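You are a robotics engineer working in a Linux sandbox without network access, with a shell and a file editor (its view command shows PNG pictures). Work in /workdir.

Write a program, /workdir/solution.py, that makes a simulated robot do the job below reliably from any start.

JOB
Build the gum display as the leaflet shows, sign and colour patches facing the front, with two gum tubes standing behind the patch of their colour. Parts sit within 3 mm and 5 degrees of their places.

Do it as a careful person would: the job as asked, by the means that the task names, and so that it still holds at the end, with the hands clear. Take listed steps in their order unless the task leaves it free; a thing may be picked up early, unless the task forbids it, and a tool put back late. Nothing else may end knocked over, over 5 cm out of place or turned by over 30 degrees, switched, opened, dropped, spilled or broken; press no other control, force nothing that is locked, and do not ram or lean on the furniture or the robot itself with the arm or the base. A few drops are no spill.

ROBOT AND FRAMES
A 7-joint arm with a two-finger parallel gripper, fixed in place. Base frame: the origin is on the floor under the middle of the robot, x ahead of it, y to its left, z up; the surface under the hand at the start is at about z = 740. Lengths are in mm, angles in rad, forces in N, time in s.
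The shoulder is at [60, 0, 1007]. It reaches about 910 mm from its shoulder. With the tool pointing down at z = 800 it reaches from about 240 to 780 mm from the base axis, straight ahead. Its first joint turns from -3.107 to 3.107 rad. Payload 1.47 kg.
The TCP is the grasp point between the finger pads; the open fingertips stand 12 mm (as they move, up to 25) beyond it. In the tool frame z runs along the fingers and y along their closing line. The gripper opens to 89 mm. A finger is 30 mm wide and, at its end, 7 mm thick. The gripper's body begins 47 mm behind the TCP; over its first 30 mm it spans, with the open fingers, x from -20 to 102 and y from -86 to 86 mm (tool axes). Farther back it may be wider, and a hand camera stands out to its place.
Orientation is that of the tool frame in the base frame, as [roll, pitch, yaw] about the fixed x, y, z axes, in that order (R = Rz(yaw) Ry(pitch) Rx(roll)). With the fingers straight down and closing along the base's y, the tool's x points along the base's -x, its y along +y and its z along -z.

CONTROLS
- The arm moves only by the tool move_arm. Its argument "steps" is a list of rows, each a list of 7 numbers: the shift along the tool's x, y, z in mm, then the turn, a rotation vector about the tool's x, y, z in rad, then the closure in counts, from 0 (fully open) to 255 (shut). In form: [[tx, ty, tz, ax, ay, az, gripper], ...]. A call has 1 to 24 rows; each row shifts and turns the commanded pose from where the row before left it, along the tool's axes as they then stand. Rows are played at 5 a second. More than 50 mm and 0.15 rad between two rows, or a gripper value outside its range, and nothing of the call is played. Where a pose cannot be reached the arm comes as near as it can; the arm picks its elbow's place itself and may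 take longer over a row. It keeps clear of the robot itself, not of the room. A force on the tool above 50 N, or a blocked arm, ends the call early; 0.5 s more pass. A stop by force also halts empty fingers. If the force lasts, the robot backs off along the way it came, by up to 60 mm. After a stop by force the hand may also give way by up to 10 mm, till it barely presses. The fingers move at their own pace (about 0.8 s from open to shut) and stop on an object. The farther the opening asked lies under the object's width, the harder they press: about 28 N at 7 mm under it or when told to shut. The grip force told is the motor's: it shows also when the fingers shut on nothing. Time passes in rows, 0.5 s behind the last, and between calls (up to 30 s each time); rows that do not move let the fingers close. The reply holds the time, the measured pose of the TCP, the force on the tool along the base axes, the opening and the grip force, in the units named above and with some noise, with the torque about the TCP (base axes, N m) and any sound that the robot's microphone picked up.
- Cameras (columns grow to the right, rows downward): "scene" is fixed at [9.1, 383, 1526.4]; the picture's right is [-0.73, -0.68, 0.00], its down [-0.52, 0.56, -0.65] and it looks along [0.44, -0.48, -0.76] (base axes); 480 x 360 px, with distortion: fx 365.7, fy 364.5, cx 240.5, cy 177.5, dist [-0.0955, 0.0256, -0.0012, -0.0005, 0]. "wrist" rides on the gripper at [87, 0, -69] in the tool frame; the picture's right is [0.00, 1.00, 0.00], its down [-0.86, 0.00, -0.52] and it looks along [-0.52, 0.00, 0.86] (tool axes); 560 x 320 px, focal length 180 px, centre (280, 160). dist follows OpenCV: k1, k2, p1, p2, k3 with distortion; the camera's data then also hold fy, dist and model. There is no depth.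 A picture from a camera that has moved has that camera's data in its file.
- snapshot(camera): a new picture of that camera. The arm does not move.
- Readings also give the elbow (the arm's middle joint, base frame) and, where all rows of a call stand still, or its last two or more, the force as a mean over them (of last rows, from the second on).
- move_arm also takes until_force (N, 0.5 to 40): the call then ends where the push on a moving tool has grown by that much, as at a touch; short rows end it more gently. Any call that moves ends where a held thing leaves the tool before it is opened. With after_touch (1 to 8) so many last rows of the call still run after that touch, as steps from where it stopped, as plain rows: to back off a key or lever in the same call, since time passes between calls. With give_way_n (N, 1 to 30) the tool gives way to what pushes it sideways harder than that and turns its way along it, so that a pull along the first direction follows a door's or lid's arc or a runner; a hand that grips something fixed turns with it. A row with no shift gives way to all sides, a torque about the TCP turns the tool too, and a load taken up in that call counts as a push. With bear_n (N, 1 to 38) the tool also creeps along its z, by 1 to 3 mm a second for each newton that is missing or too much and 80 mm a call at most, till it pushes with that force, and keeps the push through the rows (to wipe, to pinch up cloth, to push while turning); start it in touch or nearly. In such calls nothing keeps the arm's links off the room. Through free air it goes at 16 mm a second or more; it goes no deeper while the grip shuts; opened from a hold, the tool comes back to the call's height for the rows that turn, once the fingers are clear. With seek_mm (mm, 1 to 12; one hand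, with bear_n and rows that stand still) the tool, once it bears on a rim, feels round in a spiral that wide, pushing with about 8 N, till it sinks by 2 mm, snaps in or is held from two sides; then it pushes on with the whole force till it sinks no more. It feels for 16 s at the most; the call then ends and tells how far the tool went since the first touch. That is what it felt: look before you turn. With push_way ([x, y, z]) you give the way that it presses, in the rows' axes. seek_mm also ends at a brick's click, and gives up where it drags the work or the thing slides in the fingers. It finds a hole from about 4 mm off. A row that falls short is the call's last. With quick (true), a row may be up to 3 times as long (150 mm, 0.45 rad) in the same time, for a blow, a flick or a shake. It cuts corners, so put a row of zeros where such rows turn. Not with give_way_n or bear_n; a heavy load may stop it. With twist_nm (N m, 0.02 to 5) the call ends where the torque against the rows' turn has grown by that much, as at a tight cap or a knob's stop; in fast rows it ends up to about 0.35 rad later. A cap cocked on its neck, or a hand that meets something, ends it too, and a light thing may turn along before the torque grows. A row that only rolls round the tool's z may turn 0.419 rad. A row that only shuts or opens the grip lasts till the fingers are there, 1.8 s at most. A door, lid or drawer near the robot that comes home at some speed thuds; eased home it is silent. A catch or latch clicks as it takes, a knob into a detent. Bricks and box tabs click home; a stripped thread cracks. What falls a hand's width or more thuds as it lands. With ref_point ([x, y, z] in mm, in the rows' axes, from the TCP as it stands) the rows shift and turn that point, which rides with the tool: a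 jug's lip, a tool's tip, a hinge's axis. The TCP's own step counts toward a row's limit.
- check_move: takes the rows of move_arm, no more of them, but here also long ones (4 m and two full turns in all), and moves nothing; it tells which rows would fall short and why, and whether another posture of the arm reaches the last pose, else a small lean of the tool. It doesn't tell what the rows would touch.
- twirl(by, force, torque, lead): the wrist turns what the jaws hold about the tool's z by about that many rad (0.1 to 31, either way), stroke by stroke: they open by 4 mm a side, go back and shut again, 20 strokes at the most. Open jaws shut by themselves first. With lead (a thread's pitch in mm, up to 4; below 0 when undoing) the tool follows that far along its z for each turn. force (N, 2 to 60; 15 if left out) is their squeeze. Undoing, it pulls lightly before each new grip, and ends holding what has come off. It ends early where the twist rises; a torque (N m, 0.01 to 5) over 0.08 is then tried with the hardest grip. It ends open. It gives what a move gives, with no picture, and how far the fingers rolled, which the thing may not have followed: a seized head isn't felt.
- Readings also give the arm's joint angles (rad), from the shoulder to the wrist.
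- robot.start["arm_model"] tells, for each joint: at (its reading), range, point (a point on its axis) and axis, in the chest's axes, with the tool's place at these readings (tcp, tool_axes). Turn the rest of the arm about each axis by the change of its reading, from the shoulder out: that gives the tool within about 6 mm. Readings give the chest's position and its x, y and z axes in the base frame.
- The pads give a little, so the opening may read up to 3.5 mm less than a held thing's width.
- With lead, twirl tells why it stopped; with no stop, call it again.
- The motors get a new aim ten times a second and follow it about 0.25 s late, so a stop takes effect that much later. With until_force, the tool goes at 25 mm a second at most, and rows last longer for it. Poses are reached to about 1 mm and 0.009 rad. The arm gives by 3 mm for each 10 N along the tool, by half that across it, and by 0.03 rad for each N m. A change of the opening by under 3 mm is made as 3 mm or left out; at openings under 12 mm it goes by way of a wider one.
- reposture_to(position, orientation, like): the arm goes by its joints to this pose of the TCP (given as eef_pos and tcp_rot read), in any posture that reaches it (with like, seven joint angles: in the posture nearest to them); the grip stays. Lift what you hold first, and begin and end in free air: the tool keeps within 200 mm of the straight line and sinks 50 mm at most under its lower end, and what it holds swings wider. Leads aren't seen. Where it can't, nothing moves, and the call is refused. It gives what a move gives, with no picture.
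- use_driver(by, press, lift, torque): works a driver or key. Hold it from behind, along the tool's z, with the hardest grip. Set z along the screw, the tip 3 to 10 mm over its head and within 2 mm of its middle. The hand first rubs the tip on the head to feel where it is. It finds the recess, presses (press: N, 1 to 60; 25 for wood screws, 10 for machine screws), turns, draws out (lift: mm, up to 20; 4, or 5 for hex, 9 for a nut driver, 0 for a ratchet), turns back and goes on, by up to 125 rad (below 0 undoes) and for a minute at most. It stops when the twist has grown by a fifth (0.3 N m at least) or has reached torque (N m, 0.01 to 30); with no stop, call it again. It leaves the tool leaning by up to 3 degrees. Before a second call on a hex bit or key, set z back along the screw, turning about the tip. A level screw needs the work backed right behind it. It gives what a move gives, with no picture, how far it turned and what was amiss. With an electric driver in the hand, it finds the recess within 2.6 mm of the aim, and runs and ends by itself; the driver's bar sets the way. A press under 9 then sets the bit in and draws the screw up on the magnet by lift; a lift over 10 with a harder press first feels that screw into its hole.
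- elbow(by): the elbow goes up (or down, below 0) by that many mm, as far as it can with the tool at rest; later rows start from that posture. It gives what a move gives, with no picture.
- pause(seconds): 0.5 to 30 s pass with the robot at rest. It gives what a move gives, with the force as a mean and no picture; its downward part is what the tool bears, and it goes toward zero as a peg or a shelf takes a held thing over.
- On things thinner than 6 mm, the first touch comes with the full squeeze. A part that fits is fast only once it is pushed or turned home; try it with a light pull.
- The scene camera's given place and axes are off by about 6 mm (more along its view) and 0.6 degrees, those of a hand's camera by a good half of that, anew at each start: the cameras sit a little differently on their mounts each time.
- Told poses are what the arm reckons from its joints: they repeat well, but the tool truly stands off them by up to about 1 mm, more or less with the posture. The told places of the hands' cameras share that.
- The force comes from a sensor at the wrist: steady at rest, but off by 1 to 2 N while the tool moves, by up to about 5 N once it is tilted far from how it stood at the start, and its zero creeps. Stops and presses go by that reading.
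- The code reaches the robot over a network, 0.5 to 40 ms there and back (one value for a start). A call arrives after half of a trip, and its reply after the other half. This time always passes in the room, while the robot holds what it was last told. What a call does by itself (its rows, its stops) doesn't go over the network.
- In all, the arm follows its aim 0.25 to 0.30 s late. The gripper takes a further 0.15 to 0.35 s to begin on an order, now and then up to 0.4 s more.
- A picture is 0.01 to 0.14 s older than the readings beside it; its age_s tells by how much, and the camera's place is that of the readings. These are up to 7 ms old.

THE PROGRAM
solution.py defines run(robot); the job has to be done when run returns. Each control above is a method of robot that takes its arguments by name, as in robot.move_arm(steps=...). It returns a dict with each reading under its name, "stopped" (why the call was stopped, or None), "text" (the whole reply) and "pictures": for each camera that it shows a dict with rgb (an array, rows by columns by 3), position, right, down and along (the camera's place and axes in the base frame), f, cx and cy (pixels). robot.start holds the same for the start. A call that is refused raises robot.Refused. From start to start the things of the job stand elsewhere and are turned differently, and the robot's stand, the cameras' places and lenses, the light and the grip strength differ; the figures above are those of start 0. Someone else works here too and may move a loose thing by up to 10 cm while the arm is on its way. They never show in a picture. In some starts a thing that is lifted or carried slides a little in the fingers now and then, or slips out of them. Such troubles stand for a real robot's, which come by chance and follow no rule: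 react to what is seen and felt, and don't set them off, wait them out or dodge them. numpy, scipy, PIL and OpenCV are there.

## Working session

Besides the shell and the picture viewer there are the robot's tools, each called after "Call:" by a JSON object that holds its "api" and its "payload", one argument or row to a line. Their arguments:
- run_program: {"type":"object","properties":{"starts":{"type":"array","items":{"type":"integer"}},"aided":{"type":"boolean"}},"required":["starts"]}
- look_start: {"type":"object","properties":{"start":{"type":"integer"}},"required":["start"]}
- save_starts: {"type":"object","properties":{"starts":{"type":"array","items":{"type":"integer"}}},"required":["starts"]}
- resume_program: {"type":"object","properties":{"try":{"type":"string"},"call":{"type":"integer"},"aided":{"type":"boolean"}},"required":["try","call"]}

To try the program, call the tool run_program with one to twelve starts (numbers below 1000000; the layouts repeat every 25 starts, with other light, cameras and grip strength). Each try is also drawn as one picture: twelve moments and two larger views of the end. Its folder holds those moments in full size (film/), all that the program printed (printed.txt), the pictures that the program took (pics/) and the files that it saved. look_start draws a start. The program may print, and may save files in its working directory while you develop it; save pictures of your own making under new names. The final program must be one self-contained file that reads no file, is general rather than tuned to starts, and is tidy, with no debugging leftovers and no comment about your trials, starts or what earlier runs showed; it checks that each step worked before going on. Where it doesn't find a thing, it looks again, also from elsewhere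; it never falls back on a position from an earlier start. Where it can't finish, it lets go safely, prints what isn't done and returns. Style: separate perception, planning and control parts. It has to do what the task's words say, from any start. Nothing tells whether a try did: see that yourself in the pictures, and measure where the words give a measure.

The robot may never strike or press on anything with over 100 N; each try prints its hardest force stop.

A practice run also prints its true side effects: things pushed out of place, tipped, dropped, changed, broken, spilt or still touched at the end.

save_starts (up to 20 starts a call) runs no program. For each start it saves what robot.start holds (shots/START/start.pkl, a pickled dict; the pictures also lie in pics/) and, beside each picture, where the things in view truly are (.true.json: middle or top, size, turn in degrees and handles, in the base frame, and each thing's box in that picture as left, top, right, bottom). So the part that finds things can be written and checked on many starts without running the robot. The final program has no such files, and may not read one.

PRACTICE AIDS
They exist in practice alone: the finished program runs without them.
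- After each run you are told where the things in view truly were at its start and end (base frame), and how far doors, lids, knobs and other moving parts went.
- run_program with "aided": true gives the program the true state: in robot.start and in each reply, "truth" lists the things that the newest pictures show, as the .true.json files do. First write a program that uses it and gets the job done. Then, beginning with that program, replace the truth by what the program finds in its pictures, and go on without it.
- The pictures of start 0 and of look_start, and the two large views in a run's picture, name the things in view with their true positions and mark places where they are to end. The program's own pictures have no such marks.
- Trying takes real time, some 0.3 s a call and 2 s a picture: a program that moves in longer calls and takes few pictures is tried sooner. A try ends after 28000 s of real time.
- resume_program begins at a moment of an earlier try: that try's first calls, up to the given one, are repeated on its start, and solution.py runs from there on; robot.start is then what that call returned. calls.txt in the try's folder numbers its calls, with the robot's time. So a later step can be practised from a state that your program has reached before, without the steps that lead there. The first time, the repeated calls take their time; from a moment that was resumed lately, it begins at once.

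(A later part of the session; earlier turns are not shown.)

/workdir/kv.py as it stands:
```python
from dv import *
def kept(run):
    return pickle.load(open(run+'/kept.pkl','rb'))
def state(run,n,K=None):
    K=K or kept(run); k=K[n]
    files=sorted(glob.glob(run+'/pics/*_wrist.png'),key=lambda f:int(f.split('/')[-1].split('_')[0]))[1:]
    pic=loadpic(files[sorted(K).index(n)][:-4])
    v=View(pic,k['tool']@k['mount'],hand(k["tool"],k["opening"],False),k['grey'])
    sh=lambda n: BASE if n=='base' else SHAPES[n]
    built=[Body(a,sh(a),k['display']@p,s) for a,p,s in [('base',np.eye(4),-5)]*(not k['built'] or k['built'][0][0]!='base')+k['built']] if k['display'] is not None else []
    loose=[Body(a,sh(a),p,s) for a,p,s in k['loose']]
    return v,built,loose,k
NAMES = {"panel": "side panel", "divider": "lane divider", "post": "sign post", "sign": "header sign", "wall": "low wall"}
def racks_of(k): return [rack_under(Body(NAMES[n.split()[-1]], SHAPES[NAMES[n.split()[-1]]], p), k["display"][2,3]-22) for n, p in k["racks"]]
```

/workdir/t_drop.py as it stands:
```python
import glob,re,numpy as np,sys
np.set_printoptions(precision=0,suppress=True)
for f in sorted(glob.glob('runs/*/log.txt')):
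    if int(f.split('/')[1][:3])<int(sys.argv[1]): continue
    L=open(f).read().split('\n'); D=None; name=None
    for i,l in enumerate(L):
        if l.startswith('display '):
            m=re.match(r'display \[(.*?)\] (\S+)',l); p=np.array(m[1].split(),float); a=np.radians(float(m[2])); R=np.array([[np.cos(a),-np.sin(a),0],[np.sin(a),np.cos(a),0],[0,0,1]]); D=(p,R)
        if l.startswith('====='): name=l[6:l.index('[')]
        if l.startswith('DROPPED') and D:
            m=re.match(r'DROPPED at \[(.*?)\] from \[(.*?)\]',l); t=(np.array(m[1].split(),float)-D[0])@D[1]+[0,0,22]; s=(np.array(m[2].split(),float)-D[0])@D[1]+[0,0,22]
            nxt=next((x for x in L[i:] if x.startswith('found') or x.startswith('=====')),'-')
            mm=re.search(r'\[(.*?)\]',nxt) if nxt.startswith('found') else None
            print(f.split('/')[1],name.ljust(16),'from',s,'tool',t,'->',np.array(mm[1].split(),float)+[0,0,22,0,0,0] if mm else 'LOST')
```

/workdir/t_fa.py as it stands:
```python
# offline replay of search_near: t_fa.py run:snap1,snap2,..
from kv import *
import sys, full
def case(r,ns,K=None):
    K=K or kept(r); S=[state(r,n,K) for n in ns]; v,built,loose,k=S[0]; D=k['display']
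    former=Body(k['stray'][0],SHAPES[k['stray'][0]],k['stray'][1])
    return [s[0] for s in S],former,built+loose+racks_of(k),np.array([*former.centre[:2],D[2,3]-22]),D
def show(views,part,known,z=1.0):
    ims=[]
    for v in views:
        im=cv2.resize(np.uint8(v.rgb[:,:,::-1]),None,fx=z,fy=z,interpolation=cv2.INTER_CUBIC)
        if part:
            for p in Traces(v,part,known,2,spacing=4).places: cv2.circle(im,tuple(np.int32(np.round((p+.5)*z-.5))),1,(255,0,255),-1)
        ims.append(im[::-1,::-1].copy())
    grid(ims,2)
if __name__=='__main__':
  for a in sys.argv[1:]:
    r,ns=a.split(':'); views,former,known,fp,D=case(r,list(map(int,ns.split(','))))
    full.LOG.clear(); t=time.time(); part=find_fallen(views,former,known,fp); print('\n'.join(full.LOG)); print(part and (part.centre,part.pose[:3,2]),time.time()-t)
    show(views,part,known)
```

View /workdir/tmp/a.png

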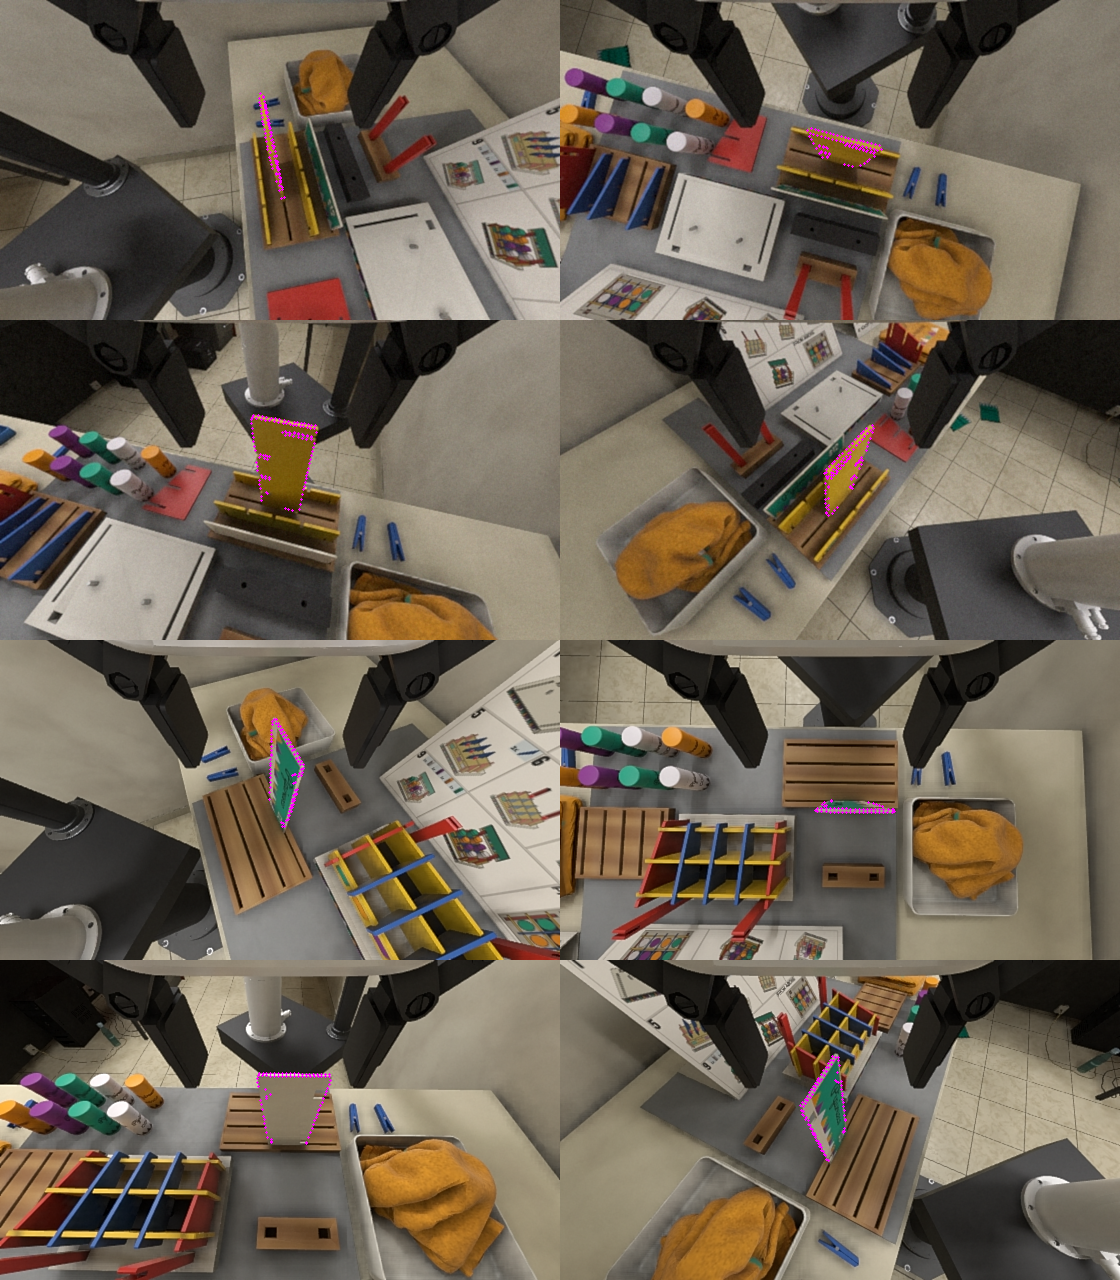

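```bash
cd /workdir && export OMP_NUM_THREADS=1 OPENBLAS_NUM_THREADS=1 && python rs.py runs/045_start304 runs/045_start305 runs/045_start306 | cut -c1-1800; cat t_ov.py; grep -n "snap\|found\|SETBACK\|grasp" runs/045_start304/log.txt | tail -32 | cut -c1-170
```

```text
## runs/045_start304 step block: things had to be moved before it could be taken the right way | medium wall: TEST DROP | medium wall: things had to be moved before it could be taken the right way | lane divider: TEST DROP | lane divider: things had to be moved before it could be taken the right way | lane divider: things had to be moved before it could be taken the right way | lane divider: things had to be moved before it could be taken the right way | lane divider: things had to be moved before it could be taken 
 |panel@63 D(0.1,-0.2,-0)0.68  |panel@101  |step block@132 SETBACK things had to be moved before it could be taken the  F(-25,-0,0|0,0,90)  |tall wall@197  |medium wall@223 SETBACK TEST DROP DROPPED at [363.2 376.5 945.1] from [246.68 398.69 753.14] F(-82,120,-22|0,-0,0) SETBACK things had to be moved before it could be taken the  F(-178,204,-18|0,0,0)  |low wall@349 D(0.3,0.2,0)0.68  |divider@377  |divider@399 SETBACK TEST DROP DROPPED at [584.5 281.7 922.7] from [639.95 183.45 752.94] F(-6,-174,-3|-90,-1,1) SETBACK things had to be moved before it could be taken the  F(-112,12,-20|-68,-68,70) SETBACK things had to be moved before it could be taken the  F(-74,18,-18|-71,-71,67) SETBACK things had to be moved before it could be taken the  F(-68,19,-22|0,-0,90) SETBACK things had to be moved before it could be taken the  F(-160,-0,-22|-0,-0,45)
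## runs/045_start305 medium wall: TEST DROP | medium wall: things had to be moved before it could be taken the right way | lane divider: TEST DROP | lane divider: things had to be moved before it could be taken the right way | Stopped: the hand has no room to take the lane divider. | Not in place: lane divider, lane divider, sign post, sign post, header sign, teal gum tube, orange gum tube, purple gum tube, white gum tube, teal gum tube, orange gum tube, purple gum tube, white gum tube.
 |panel@63  |panel@99  |step block@134 D(0.3,0.1,-1)0.66  |tall wall@154  |medium wall@182 SETBACK TEST DROP DROPPED at [409.3 338.1 944.6] from [282.37 362.48 751.5 ] F(-78,114,-22|0,-0,0) SETBACK things had to be moved before it could be taken the  F(-178,200,-18|-0,2,0)  |low wall@278  |divider@305  |divider@329 SETBACK TEST DROP DROPPED at [685.8 172.2 898.4] from [675.55 148.76 751.37] F(-11,-231,-4|-90,-0,0) SETBACK things had to be moved before it could be taken the  F(-111,11,-22|-64,-64,73)
## runs/045_start306 side panel: TEST DROP | side panel: things had to be moved before it could be taken the right way | side panel: the fingers did not close on it | side panel: the fingers did not close on it | side panel: the fingers did not close on it | side panel: the fingers did not close on it | solution.py:1420: RuntimeWarning: invalid value encountered in arcsin |   slouch, corners, loose = np.arcsin(part.face[2]), part.corners, clearance(part, others) > -2 | side panel: things had to be moved before it co
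 |panel@61 SETBACK TEST DROP DROPPED at [598.6 236.8 928.3] from [612.66 210.13 753.19] F(-26,-166,-3|65,6,10) SETBACK things had to be moved before it could be taken the  F(-196,-0,-22|0,-0,-45) SETBACK the fingers did not close on it F(-23,-178,-3|63,12,20) SETBACK the fingers did not close on it F(-22,-170,-3|66,15,23) SETBACK the fingers did not close on it F(-17,-171,-3|65,14,22) SETBACK the fingers did not close on it F(-23,-144,-3|88,20,20) SETBACK things had to be moved before it could be taken the  F(-160,-0,-22|-0,-0,34) SETBACK things had to be moved before it could be taken the  F(-160,-209,-22|-0,-0,90)
import sys
from kv import *
run=sys.argv[1]; K=kept(run); x0,y0,x1,y1,z=map(float,sys.argv[2].split(','))
ims=[]
for n in sys.argv[3:]:
    v,b,l,k=state(run,int(n),K)
    im=np.uint8(255*(v.rgb[:,:,::-1]/255)**.7)
    im=cv2.resize(im,None,fx=z,fy=z,interpolation=cv2.INTER_CUBIC)
    B=b+l+([Body(k['held'][0],SHAPES[k['held'][0]],k['tool']@k['held'][1])] if k['held'] else [])+([Body(k['stray'][0],SHAPES[k['stray'][0]],k['stray'][1])] if k['stray'] else [])
    for body in B:
        t=Traces(v,body,[x for x in B if x is not body],2,spacing=5)
        for p in t.places: cv2.circle(im,tuple(np.int32(np.round((p+.5)*z-.5))),1,(255,255,0) if body.shape is not BASE else (255,0,255),-1)
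    im=im[::-1,::-1][int(y0*z):int(y1*z),int(x0*z):int(x1*z)].copy()
    cv2.putText(im,n,(10,30),0,.8,(0,255,255),2); ims.append(im)
grid(ims,3 if len(ims)%3==0 else 2)
506:   at grasp [-0.32 -0.97  0.15  2.49 -2.47  0.6 ]
508:   snap 439
510:   snap 444
515:SETBACK things had to be moved before it could be taken the right way
517:   snap 457
518:   snap 460
519:   snap 463
520:   snap 466
551:found lane divider [-111.84   11.95  -20.14  -67.91  -67.73   70.42] [383.49 265.07 751.43]
564:SETBACK things had to be moved before it could be taken the right way
567:   snap 492
568:   snap 495
569:   snap 498
570:   snap 501
601:found lane divider [-73.91  17.63 -17.66 -70.57 -71.17  67.27] [406.09 296.09 752.07]
614:SETBACK things had to be moved before it could be taken the right way
617:   snap 525
618:   snap 528
620:   snap 532
621:   snap 535
652:found lane divider [-68.03  18.76 -21.99   0.    -0.    89.78] [426.45 317.96 772.73]
654:grasp 540 [ 0.    0.   70.36] width 34.6 from [ 0.  0. -1.] to [ 0. -0. -1.] [0. 0. 1.] 
655:   snap 542
662:   at grasp [ 0.05  0.12 -0.28  0.25 -0.49  5.86]
664:   snap 546
666:   snap 551
672:SETBACK things had to be moved before it could be taken the right way
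674:   snap 565
675:   snap 568
677:   snap 572
678:   snap 575
706:found white gum tube [-160.08   -0.04  -21.98   -0.     -0.     44.9 ] [374.88 239.43 786.75]
```

```bash
cd /workdir && export OMP_NUM_THREADS=1 OPENBLAS_NUM_THREADS=1 && cat runs/045_start304/printed.txt | tail -3; sed -n 552,564p runs/045_start304/log.txt | cut -c1-200; sed -n 602,614p runs/045_start304/log.txt| cut -c1-200; python t_ov.py runs/045_start304 120,60,440,320,2.2 457 492 525 528 532 542
```

```text
lane divider: things had to be moved before it could be taken the right way
Stopped: the hand has no room to take the lane divider.
Not in place: lane divider, lane divider, sign post, sign post, header sign, teal gum tube, orange gum tube, purple gum tube, white gum tube, teal gum tube, orange gum tube, purple gum tube, white gum tube.
unwound [0.675, -0.354, 0.079, 2.07, 0.03, 1.422, 0.073] None
   stopped: 473 stopped in row 3: touch [357.5 238.1 773.9] [-0.2, -0.4, 0.5] 0.0
   floor 1.76 [-0.2, -0.4, 0.5]
   floor 2.76 [-0.1, -0.1, 0.3]
   stopped: 477 stopped in row 9: touch [394.  274.7 774.5] [-0.6, -1.6, 0.4] 0.0
   wall 1.41 [-0.6, -1.6, 0.4]
   arc 0.25 [-0.34 -2.31] [-7.15  0.5 ] 
   arc 0.5 [-1.29 -0.56] [-7.99  3.  ] 
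   arc 0.75 [1.44 0.96] [-0.35  0.2 ] 
   arc 1.0 [ 8.13 -6.79] [-0.43  0.2 ] 
   arc 1.25 [ 11.2  -17.96] [-4.6  2.2] 
   arc 1.5 [  7.35 -19.51] [-10.67   1.5 ] 
SETBACK things had to be moved before it could be taken the right way
unwound [0.689, -0.351, 0.082, 2.065, 0.031, 1.426, 0.073] None
   stopped: 508 stopped in row 3: touch [380.1 269.8 773.7] [0.0, -0.6, 0.6] 0.0
   floor 0.75 [0.0, -0.6, 0.6]
   floor 1.75 [0.0, -0.4, 0.3]
   stopped: 510 stopped in row 22: touch [393.1 282.  774.5] [-0.9, -1.4, 0.5] 0.0
   wall 5.93 [-0.9, -1.4, 0.5]
   arc 0.25 [-0.55 -1.71] [-7.49  1.  ] 
   arc 0.5 [-1.22 -0.16] [-7.   2.2] 
   arc 0.75 [0.45 2.66] [-4.66  4.2 ] 
   arc 1.0 [1.62 2.51] [-2.33  3.7 ] 
   arc 1.25 [3.21 0.94] [-0.85  3.3 ] 
   arc 1.5 [ 2.68 -0.61] [-4.03  6.9 ] 
SETBACK things had to be moved before it could be taken the right way
```

View /workdir/tmp/a.png

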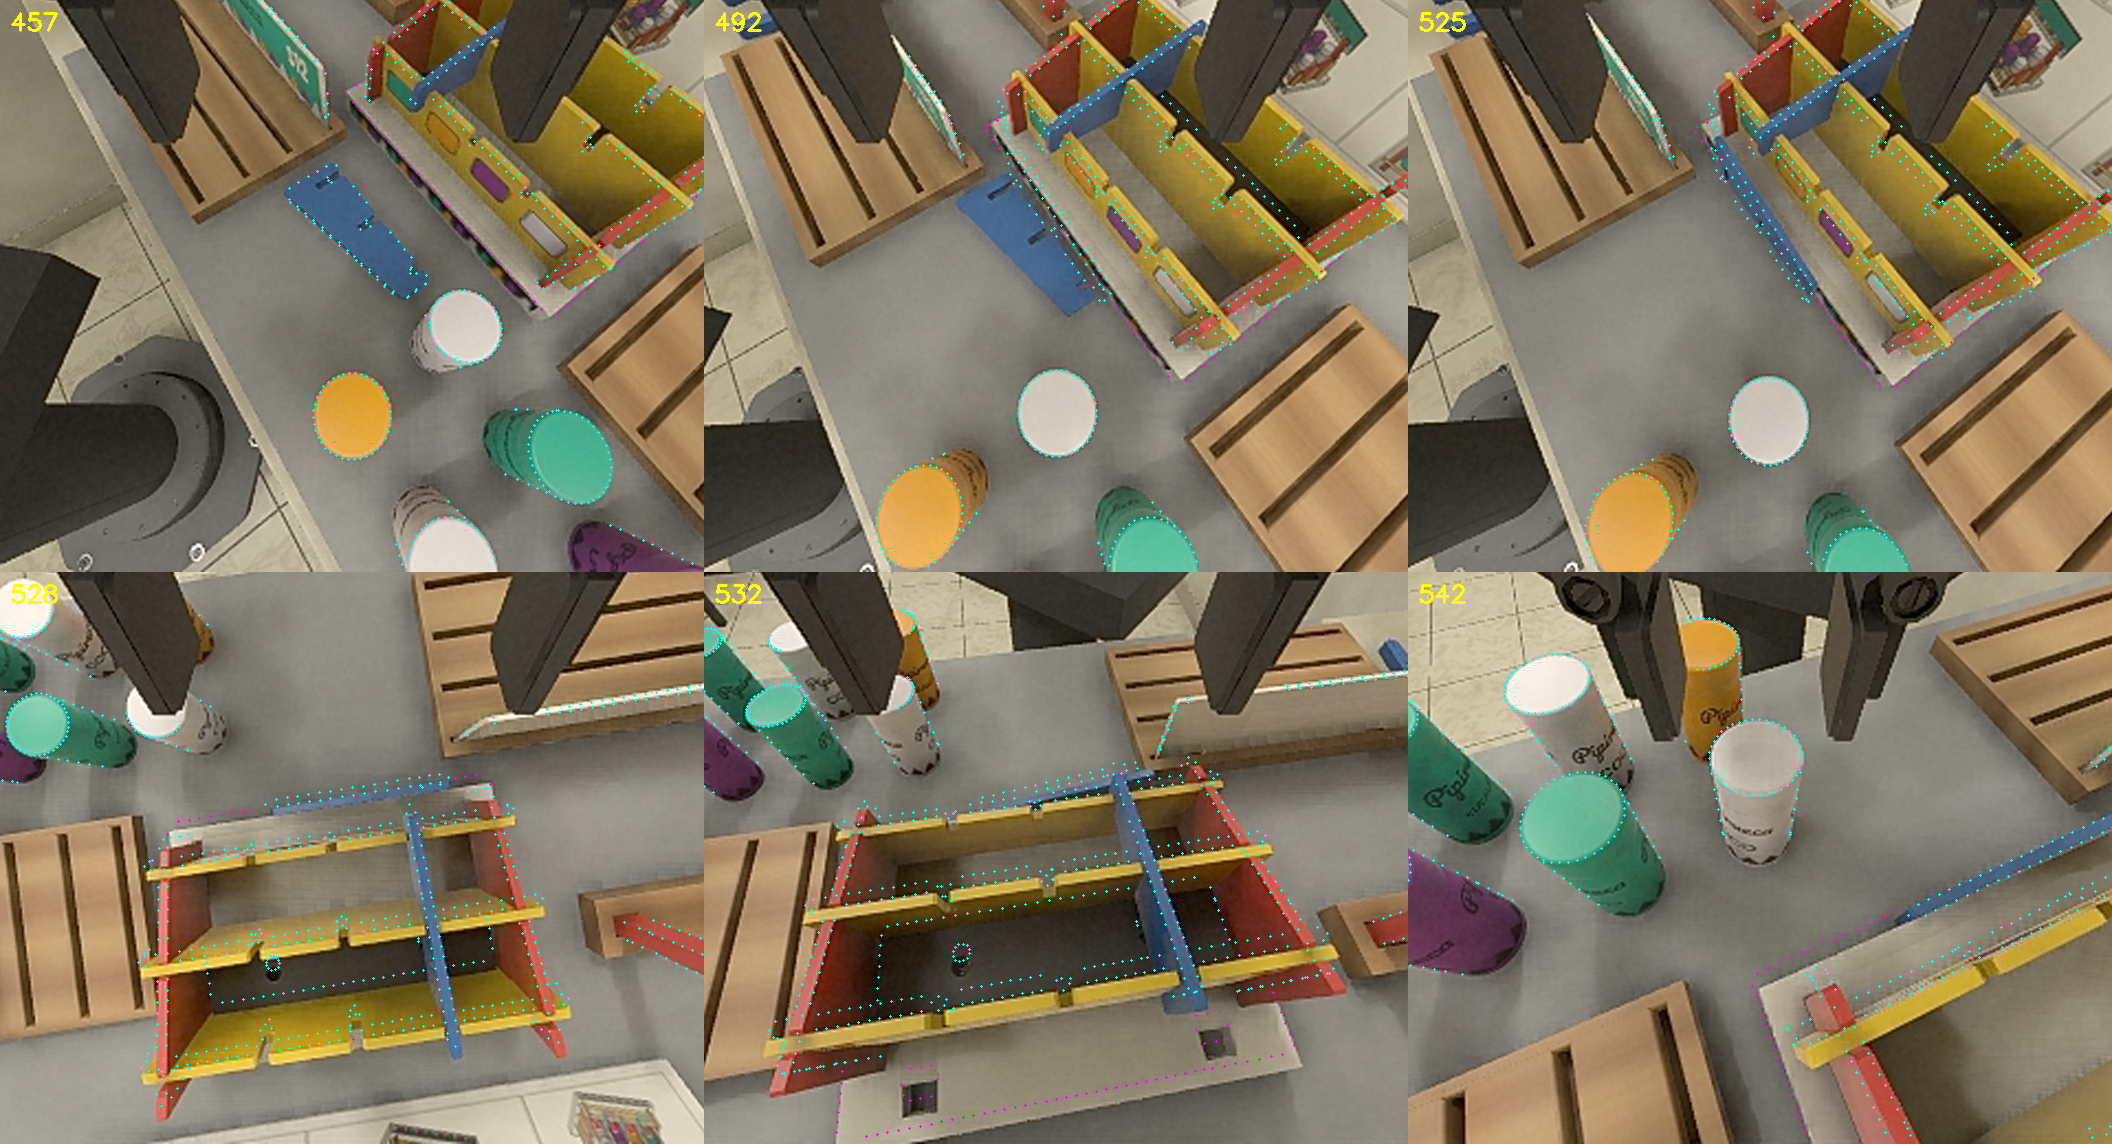

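```bash
cd /workdir && export OMP_NUM_THREADS=1 OPENBLAS_NUM_THREADS=1 && grep -n "snap\|found\|tilt\|rise" runs/045_start305/log.txt | tail -8 | cut -c1-150; N=$(grep "snap" runs/045_start305/log.txt | tail -4 | awk '{print $2}' | paste -sd,); python t_fa.py runs/045_start305:$N | tail -4; cp tmp/a.png tmp/b.png; grep -n "snap\|found\|SETBACK\|grasp\|closed\|stopped" runs/045_start306/log.txt | sed -n '22,100p' | cut -c1-170
```

```text
435:   snap 376
442:   snap 389
443:   snap 392
444:   snap 395
445:   snap 398
474:    rise -0.77
475:    tilt 7.36 189 151 0.97 0.73
476:found lane divider [-111.37   11.03  -21.81  -64.05  -63.67   72.72] [420.19 230.18 750.79]
    best (0.97, 191)
    rise -0.48
    tilt 6.22 191 151 0.97 0.73
(array([420.15, 230.17, 750.51]), array([-0.7 , -0.71,  0.11])) 9.052598476409912
36:found side panel [ -13.21 -189.37  -17.17    0.02   -0.12   -0.09] [612.66 210.48 802.18]
40:found side panel [ -12.67 -304.05  -17.28    0.03   -0.13   -0.71] [694.42 130.06 802.06]
44:found teal gum tube [-137.06 -152.21  -21.62    0.     -0.07  -45.21] [499.03 148.84 786.8 ]
48:found orange gum tube [-202.93  -71.39  -21.75    0.01   -0.08  -45.21] [395.28 159.03 786.7 ]
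52:found purple gum tube [-136.91 -220.58  -21.76    0.02   -0.05  -45.21] [547.68 100.77 786.65]
56:found white gum tube [-136.62  -84.47  -21.52    0.05   -0.05  -45.21] [451.3  196.85 786.9 ]
60:found teal gum tube [-205.19 -220.27  -21.94    0.02   -0.05  -45.21] [499.35  52.53 786.51]
64:found orange gum tube [-137.   -288.52  -21.54    0.05   -0.06  -45.21] [595.82  52.82 786.87]
68:found purple gum tube [-202.97 -299.49  -21.81    0.05   -0.06  -45.21] [557.13  -1.73 786.64]
72:found white gum tube [-204.83 -152.39  -21.64    0.03   -0.06  -45.21] [451.43 100.6  786.81]
76:found tall wall [-176.09  202.71  -17.65   -0.      0.     -0.06] [219.71 371.22 789.79]
80:found header sign [-100.07  202.34  -17.92   -0.02   -0.03    0.09] [273.52 424.91 788.49]
84:found medium wall [-137.86  202.37  -17.53   -0.08   -0.04    0.  ] [246.84 398.13 784.9 ]
88:found lane divider [ -13.12 -265.8   -17.62    0.01   -0.03   -0.04] [667.01 156.77 776.72]
92:found lane divider [ -14.13 -151.47  -17.72   -0.01   -0.02   -0.17] [585.15 236.61 776.63]
96:found lane divider [ -13.46 -227.69  -17.79    0.     -0.02   -0.22] [639.72 183.38 776.56]
100:found low wall [-214.22  203.02  -17.9    -0.01   -0.03   -0.02] [192.61 344.37 775.57]
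104:found step block [-31.73 229.64 -21.39   0.    -0.02  -0.01] [302.3  492.62 762.98]
106:grasp 63 [ 5.    0.   73.15] width 5.0 from [ 0.  0. -1.] to [-0. -0. -1.] [0. 0. 1.] [15. 15.]
107:   snap 65
113:   at grasp [-0.21 -0.71  0.55  3.41  1.38 -3.68]
114:   closed 5.3 26.5 [0.0, -0.2, 0.0]
115:   snap 69
117:SETBACK TEST DROP
120:   snap 79
121:   snap 82
122:   snap 85
124:   snap 89
152:found side panel [ -25.69 -166.06   -2.98   64.86    6.02    9.74] [624.2  193.28 788.05]
154:grasp 94 [-40.     0.    40.62] width 5.0 from [-0. -0. -1.] to [-0. -0. -1.] [0. 0. 1.] 
156:   snap 97
163:   at grasp [-0.99  0.26 -0.83 -1.49 -3.61 -2.2 ]
164:   closed 5.3 27.0 [1.0, -2.1, 0.0]
165:   snap 101
168:   snap 107
172:   stopped: 115 stopped in row 6: touch [308.  214.6 789.8] [-0.4, -0.3, 0.8] 5.0
175:SETBACK things had to be moved before it could be taken the right way
177:   snap 124
179:   snap 128
181:   snap 132
182:   snap 135
213:found lane divider [-195.54   -0.13  -22.06    0.01   -0.03  -44.53] [349.94 214.49 772.39]
215:grasp 140 [-21.    17.6   38.58] width 77.16 from [ 0.35 -0.23 -0.91] to [-0. -0. -1.] [ 0.19 -0.98  0.  ] 
216:   snap 142
224:   at grasp [-0.07  0.64 -0.05 -2.95  3.4   1.41]
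225:   closed 0.0 21.7 [-1.7, 0.3, 6.9]
227:SETBACK the fingers did not close on it
230:   snap 155
231:   snap 158
232:   snap 161
233:   snap 164
261:found side panel [ -23.38 -177.86   -3.13   63.29   12.49   20.35] [638.18 194.77 788.61]
263:grasp 171 [-21.    17.71  38.58] width 77.16 from [ 0.41 -0.16 -0.9 ] to [-0. -0. -1.] [-0.93  0.37  0.  ] 
264:   snap 174
272:   at grasp [-0.07  0.11  0.1  -0.76  2.06  6.62]
273:   closed 0.0 7.1 [-5.7, 1.8, 14.1]
275:SETBACK the fingers did not close on it
277:   snap 186
278:   snap 189
280:   snap 193
281:   snap 196
309:found side panel [ -21.84 -169.53   -2.98   65.69   14.96   23.06] [635.17 203.82 786.63]
311:grasp 203 [-21.    17.3   38.58] width 77.16 from [ 0.37 -0.12 -0.92] to [-0. -0. -1.] [ 0.95 -0.32 -0.  ] 
312:   snap 205
319:   at grasp [ 0.13  0.12  0.18  0.66 -4.91 -6.39]
320:   stopped: 208 stopped in row 1: the held thing left the tool [612.7 193.  808.2] [-0.8, 0.0, -0.1] 0.0
321:   closed 0.0 22.4 [-0.8, 0.0, -0.1]
323:SETBACK the fingers did not close on it
325:   snap 217
326:   snap 220
327:   snap 223
328:   snap 226
356:found side panel [ -16.9  -170.77   -3.3    64.73   13.73   21.83] [638.74 205.4  787.2 ]
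358:grasp 233 [-42.    19.41  35.36] width 70.73 from [ 0.39 -0.14 -0.91] to [-0. -0. -1.] [-0.94  0.35  0.  ] 
360:   snap 237
367:   at grasp [ 0.06 -1.05 -0.16 -1.19  4.46 -4.69]
368:   closed 0.0 21.5 [-5.3, 1.7, 11.7]
370:SETBACK the fingers did not close on it
372:   snap 249
```

View /workdir/tmp/b.png

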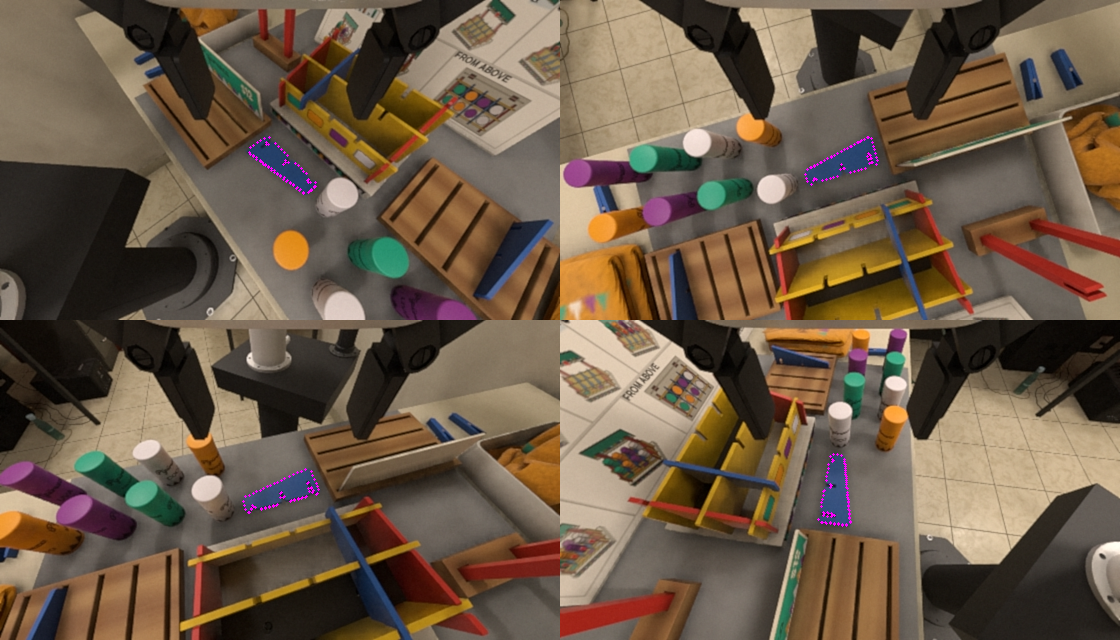

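```bash
cd /workdir && export OMP_NUM_THREADS=1 OPENBLAS_NUM_THREADS=1 && python - <<'E'
from kv import *
K=kept('runs/045_start305'); print([(x['centre'],x['tilt'],x['yaw']) for x in K[398]['truth'] if 'divider' in x['name']], K[398]['display'][2,3])
K=kept('runs/045_start306')
for n in (79,142,155,186,217,249): print(n,[(x['centre'],x['tilt'],x['yaw']) for x in K[n]['truth'] if 'panel' in x['name']])
E
python t_ov.py runs/045_start306 120,40,440,300,2.2 79 82 85 142 174 249; grep -n "snap\|found\|SETBACK\|grasp\|closed\|stopped" runs/045_start306/log.txt | sed -n '100,140p' | cut -c1-170
```

```text
[([489.0, 351.0, 825.0], 0, -45.0), ([420.0, 230.0, 751.0], 90, 121.0), ([702.0, 121.0, 777.0], 0, -45.0)] 769.528137525494
79 [([624.0, 194.0, 788.0], 64, -34.0), ([694.0, 130.0, 802.0], 0, -45.0)]
142 [([623.0, 195.0, 788.0], 65, -33.0), ([694.0, 130.0, 802.0], 0, -45.0)]
155 [([638.0, 195.0, 789.0], 64, -22.0), ([694.0, 130.0, 802.0], 0, -45.0)]
186 [([635.0, 204.0, 787.0], 67, -19.0), ([694.0, 130.0, 802.0], 0, -45.0)]
217 [([639.0, 205.0, 788.0], 66, -20.0), ([694.0, 130.0, 802.0], 0, -45.0)]
249 [([620.0, 220.0, 767.0], 90, 88.0), ([694.0, 130.0, 802.0], 0, -45.0)]
372:   snap 249
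373:   snap 252
375:   snap 256
376:   snap 259
406:found side panel [ -22.58 -144.49   -3.46   88.38   19.95   19.99] [620.49 219.31 766.89]
408:grasp 264 [ 0.    0.   70.36] width 34.6 from [ 0.  0. -1.] to [-0. -0. -1.] [0. 0. 1.] 
409:   snap 266
419:   at grasp [-0.12 -0.16  0.05  1.06 -1.97 -5.14]
420:   closed 34.3 28.0 [-0.1, -0.3, -0.1]
421:   snap 270
423:   snap 275
426:   stopped: 280 stopped in row 6: touch [375.5 240.  819.3] [-0.8, -0.3, 0.2] 34.3
429:SETBACK things had to be moved before it could be taken the right way
431:   snap 289
433:   snap 293
434:   snap 296
435:   snap 299
463:found teal gum tube [-160.1    -0.38  -22.05   -0.01   -0.03   33.62] [375.09 239.47 786.38]
465:grasp 304 [32.78  0.   83.42] width 5.0 from [ 0.19  0.18 -0.97] to [-0.18  0.18 -0.97] [0. 0. 1.] 
467:   snap 307
472:   at grasp [ 0.   -0.63 -0.05 -5.35  3.44  5.23]
473:   closed 5.0 27.1 [-0.1, -0.1, -0.6]
474:   snap 311
477:   snap 317
480:   stopped: 320 stopped in row 6: touch [501.1 115.2 832.6] [-0.3, -0.2, 0.4] 5.0
483:SETBACK things had to be moved before it could be taken the right way
487:   snap 331
488:   snap 334
489:   snap 337
490:   snap 340
520:found side panel [-160.3  -209.47  -21.93   -0.03   -0.02   90.29] [523.32  92.01 797.49]
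```

View /workdir/tmp/a.png

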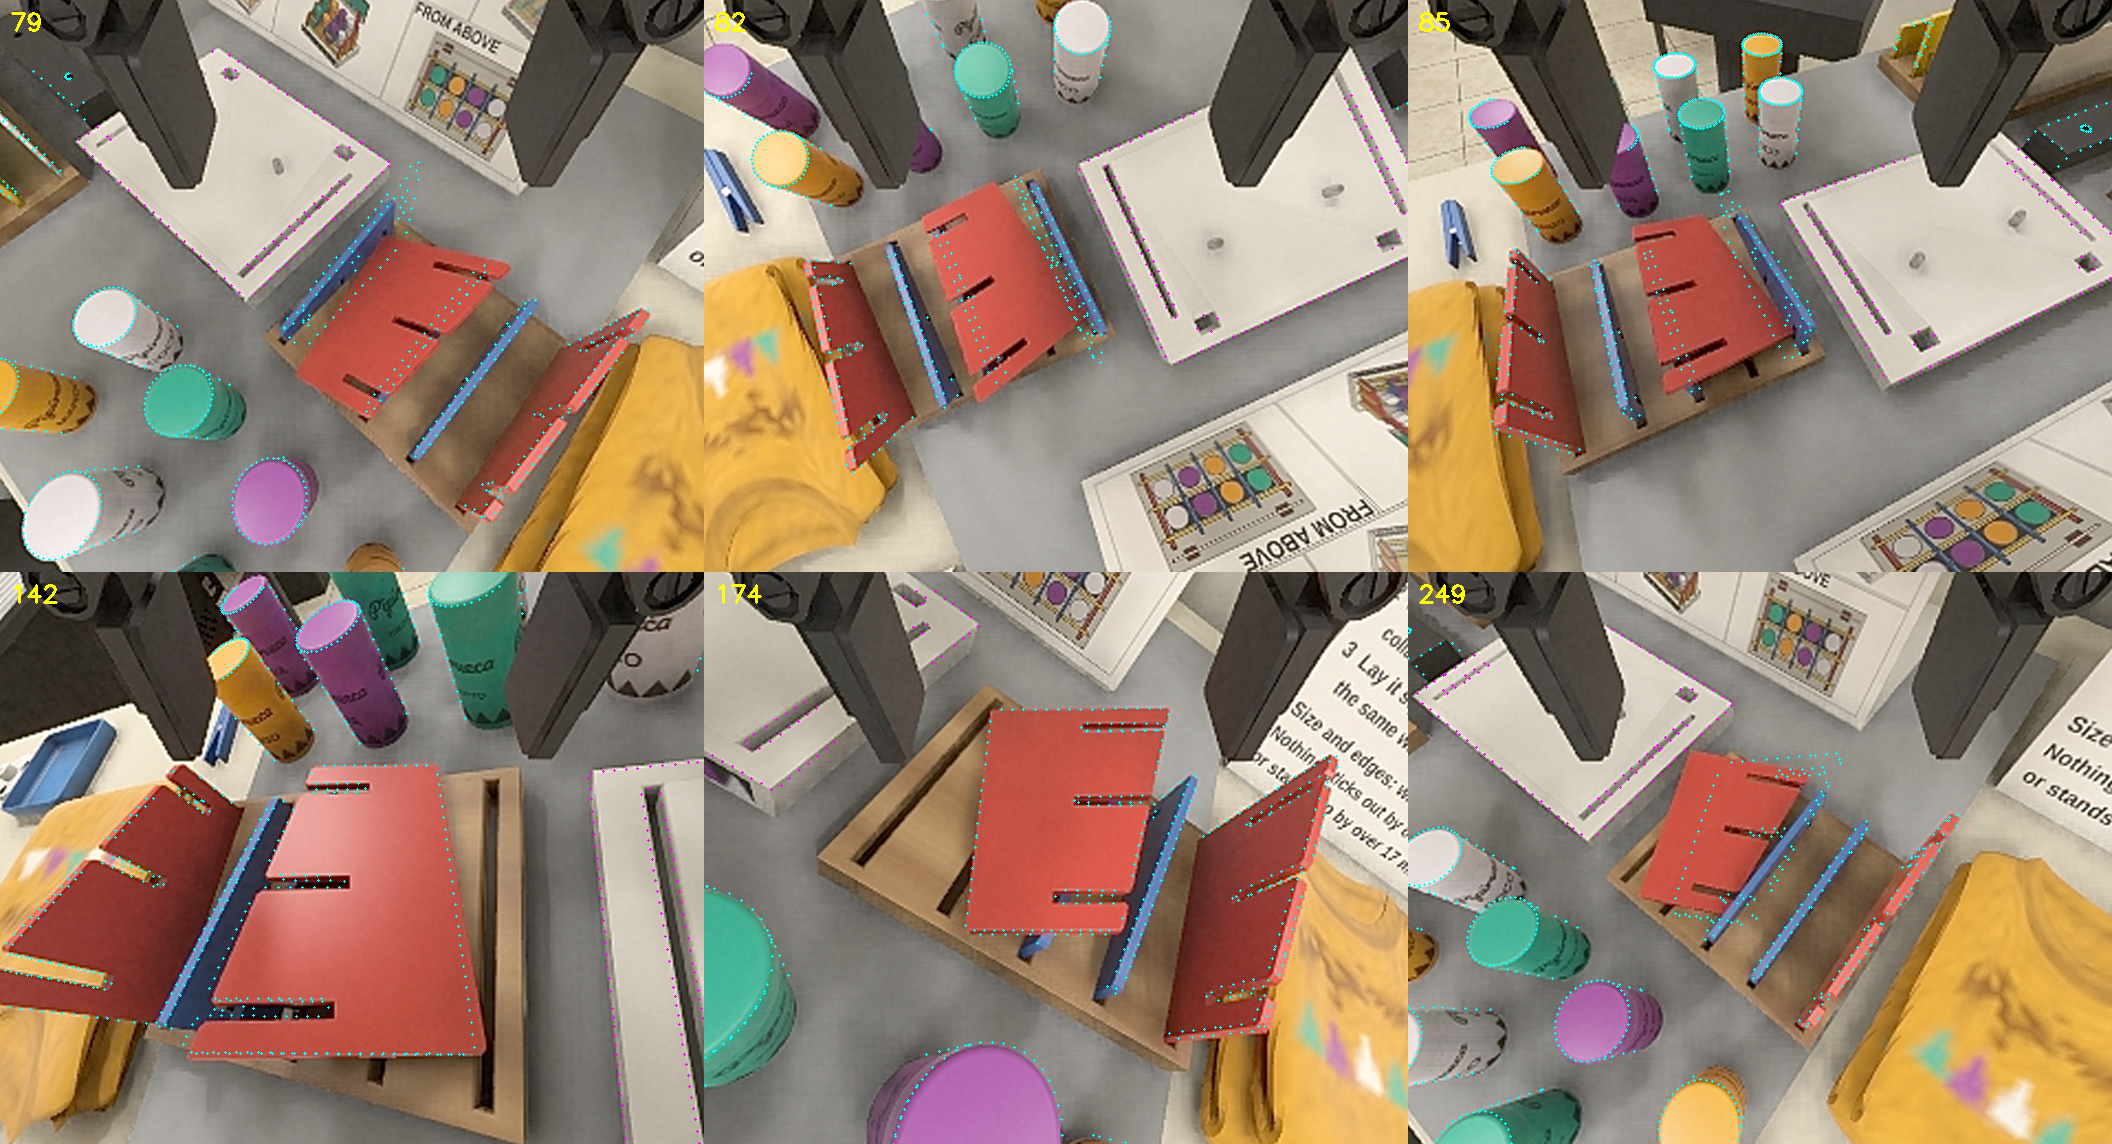

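```bash
cd /workdir && export OMP_NUM_THREADS=1 OPENBLAS_NUM_THREADS=1 && python t_drop.py 26 | grep -v "^045\|^03[1-5]\|^04[1-4]" | cut -c1-150; grep -l "slipped out" runs/*/printed.txt | wc -l;  cat runs/*/printed.txt | grep "slipped out" | cut -d: -f1 | sort | uniq -c
```

```text
026_start0 white gum tube   from [-137.  -85.    1.] tool [-190.  -51.  221.] -> [-163.  -48.   17.  -27.   87.   27.]
026_start0 sign post        from [ 45. 190.   4.] tool [-167.  -11.  124.] -> [-133.   -3.    7.   10.  -89.    4.]
026_start6 white gum tube   from [-136.  -86.    0.] tool [-223.  -26.   83.] -> [-195.  -19.   23.  128.   13. -115.]
026_start6 sign post        from [ 44. 190.   4.] tool [-163.   -9.  126.] -> [-260.  -41.    6. -117.  -14. -117.]
027_start0 sign post        from [ 46. 191.   4.] tool [-139.   15.  131.] -> [-121.   19.    8.   12.  -90.    4.]
027_start0 side panel       from [ -13. -190.    5.] tool [-153.   -8.   86.] -> [-168.   28.   19.  100.   14.   14.]
027_start0 tall wall        from [-177.  203.    4.] tool [-35. -26. 112.] -> [-28. -21.  28. -13.  78.  10.]
027_start6 sign post        from [ 44. 190.   4.] tool [-138.   14.  131.] -> [-248.  -21.    6. -118.  -13. -116.]
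027_start6 side panel       from [ -12. -190.    5.] tool [-152.   -8.   86.] -> [-166.   28.   21.  100.   14.   12.]
027_start6 tall wall        from [-177.  202.    4.] tool [-36. -24. 113.] -> [-26. -19.  28. -12.  77.   9.]
028_start16 sign post        from [ 45. 270.   4.] tool [ 78.  76. 271.] -> [ 69. 122.   0.   0.   0.  -1.]
028_start3 low wall         from [-216.  201.    4.] tool [-180.  158.  187.] -> [-216.  200.    4.    0.    0.   -0.]
028_start3 orange gum tube  from [-135. -290.    0.] tool [-138. -287.  122.] -> [-146. -280.   17. -106.   36.  106.]
028_start4 white gum tube   from [-205. -154.    0.] tool [-209. -151.  207.] -> [-206. -153.    0.    0.    0.  -32.]
030_start18 lane divider     from [ -14. -266.    4.] tool [  11. -262.  180.] -> [ -14. -266.    4.    0.    0.    0.]
030_start18 sign post        from [ 45. 190.   4.] tool [ 45. 190. 297.] -> [ 47. 188.  -1.  -2.  -2.  -2.]
036_start14 medium wall      from [-138.  203.    4.] tool [-130.  191.  199.] -> [-139.  203.    4.    0.    0.    0.]
036_start14 white gum tube   from [-206. -152.    0.] tool [-187. -138.  308.] -> [-205. -153.    0.    0.    0.  -45.]
036_start14 white gum tube   from [-207. -152.    0.] tool [ -97. -103.  310.] -> [-114. -111.    0.    0.    0.  -45.]
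036_start8 step block       from [ 43. 271.   4.] tool [ 38. 271. 267.] -> [ 44. 268.  16.   0.   0.   4.]
038_start103 lane divider     from [ -12. -153.    4.] tool [ -35. -152.   70.] -> [ -14. -152.    4.    0.    0.   -0.]
038_start104 purple gum tube  from [-137. -221.    0.] tool [-145. -216.  292.] -> [ -99. -304.   17.  -84.   58.   84.]
038_start109 teal gum tube    from [-204. -222.    0.] tool [-210. -214.  274.] -> LOST
038_start118 step block       from [-32. 229.   0.] tool [-33. 229. 143.] -> [-33. 230.   0.   0.   0.   1.]
038_start118 teal gum tube    from [-138. -153.    0.] tool [-147. -148.  106.] -> [-139. -153.    0.    0.    0.   48.]
040_start200 lane divider     from [ -12. -152.    4.] tool [-27. -14. 182.] -> [ -10. -118.    2.   54.   -1.   -0.]
040_start200 lane divider     from [ -12. -229.    4.] tool [  -8. -181.  181.] -> [   1. -229.   11.   -0.   -7.    0.]
040_start202 orange gum tube  from [-148. -281.    0.] tool [-104. -151.  310.] -> [-121. -212.    0.    0.    0.  -45.]
040_start205 orange gum tube  from [-205.  -85.   -0.] tool [-213.  -79.  299.] -> [-168.    7.   19.   87.   59.  -83.]
040_start206 orange gum tube  from [-203.  -73.    0.] tool [-212.  -69.  249.] -> [-162.   -8.   17.   92.   51.  -92.]
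040_start211 white gum tube   from [-195. -146.    0.] tool [-203. -139.  308.] -> LOST
040_start214 lane divider     from [ -13. -228.    4.] tool [ 17. -98. 181.] -> [ -13. -191.   19.  -90.   -1.    1.]
040_start216 teal gum tube    from [-204. -222.    0.] tool [-84. -11. 307.] -> [-106.  -65.    0.    0.    0.   31.]
25
     11 lane divider
      1 low wall
      1 medium wall
      4 orange gum tube
      4 purple gum tube
      4 sign post
      3 step block
      3 teal gum tube
      4 white gum tube
```

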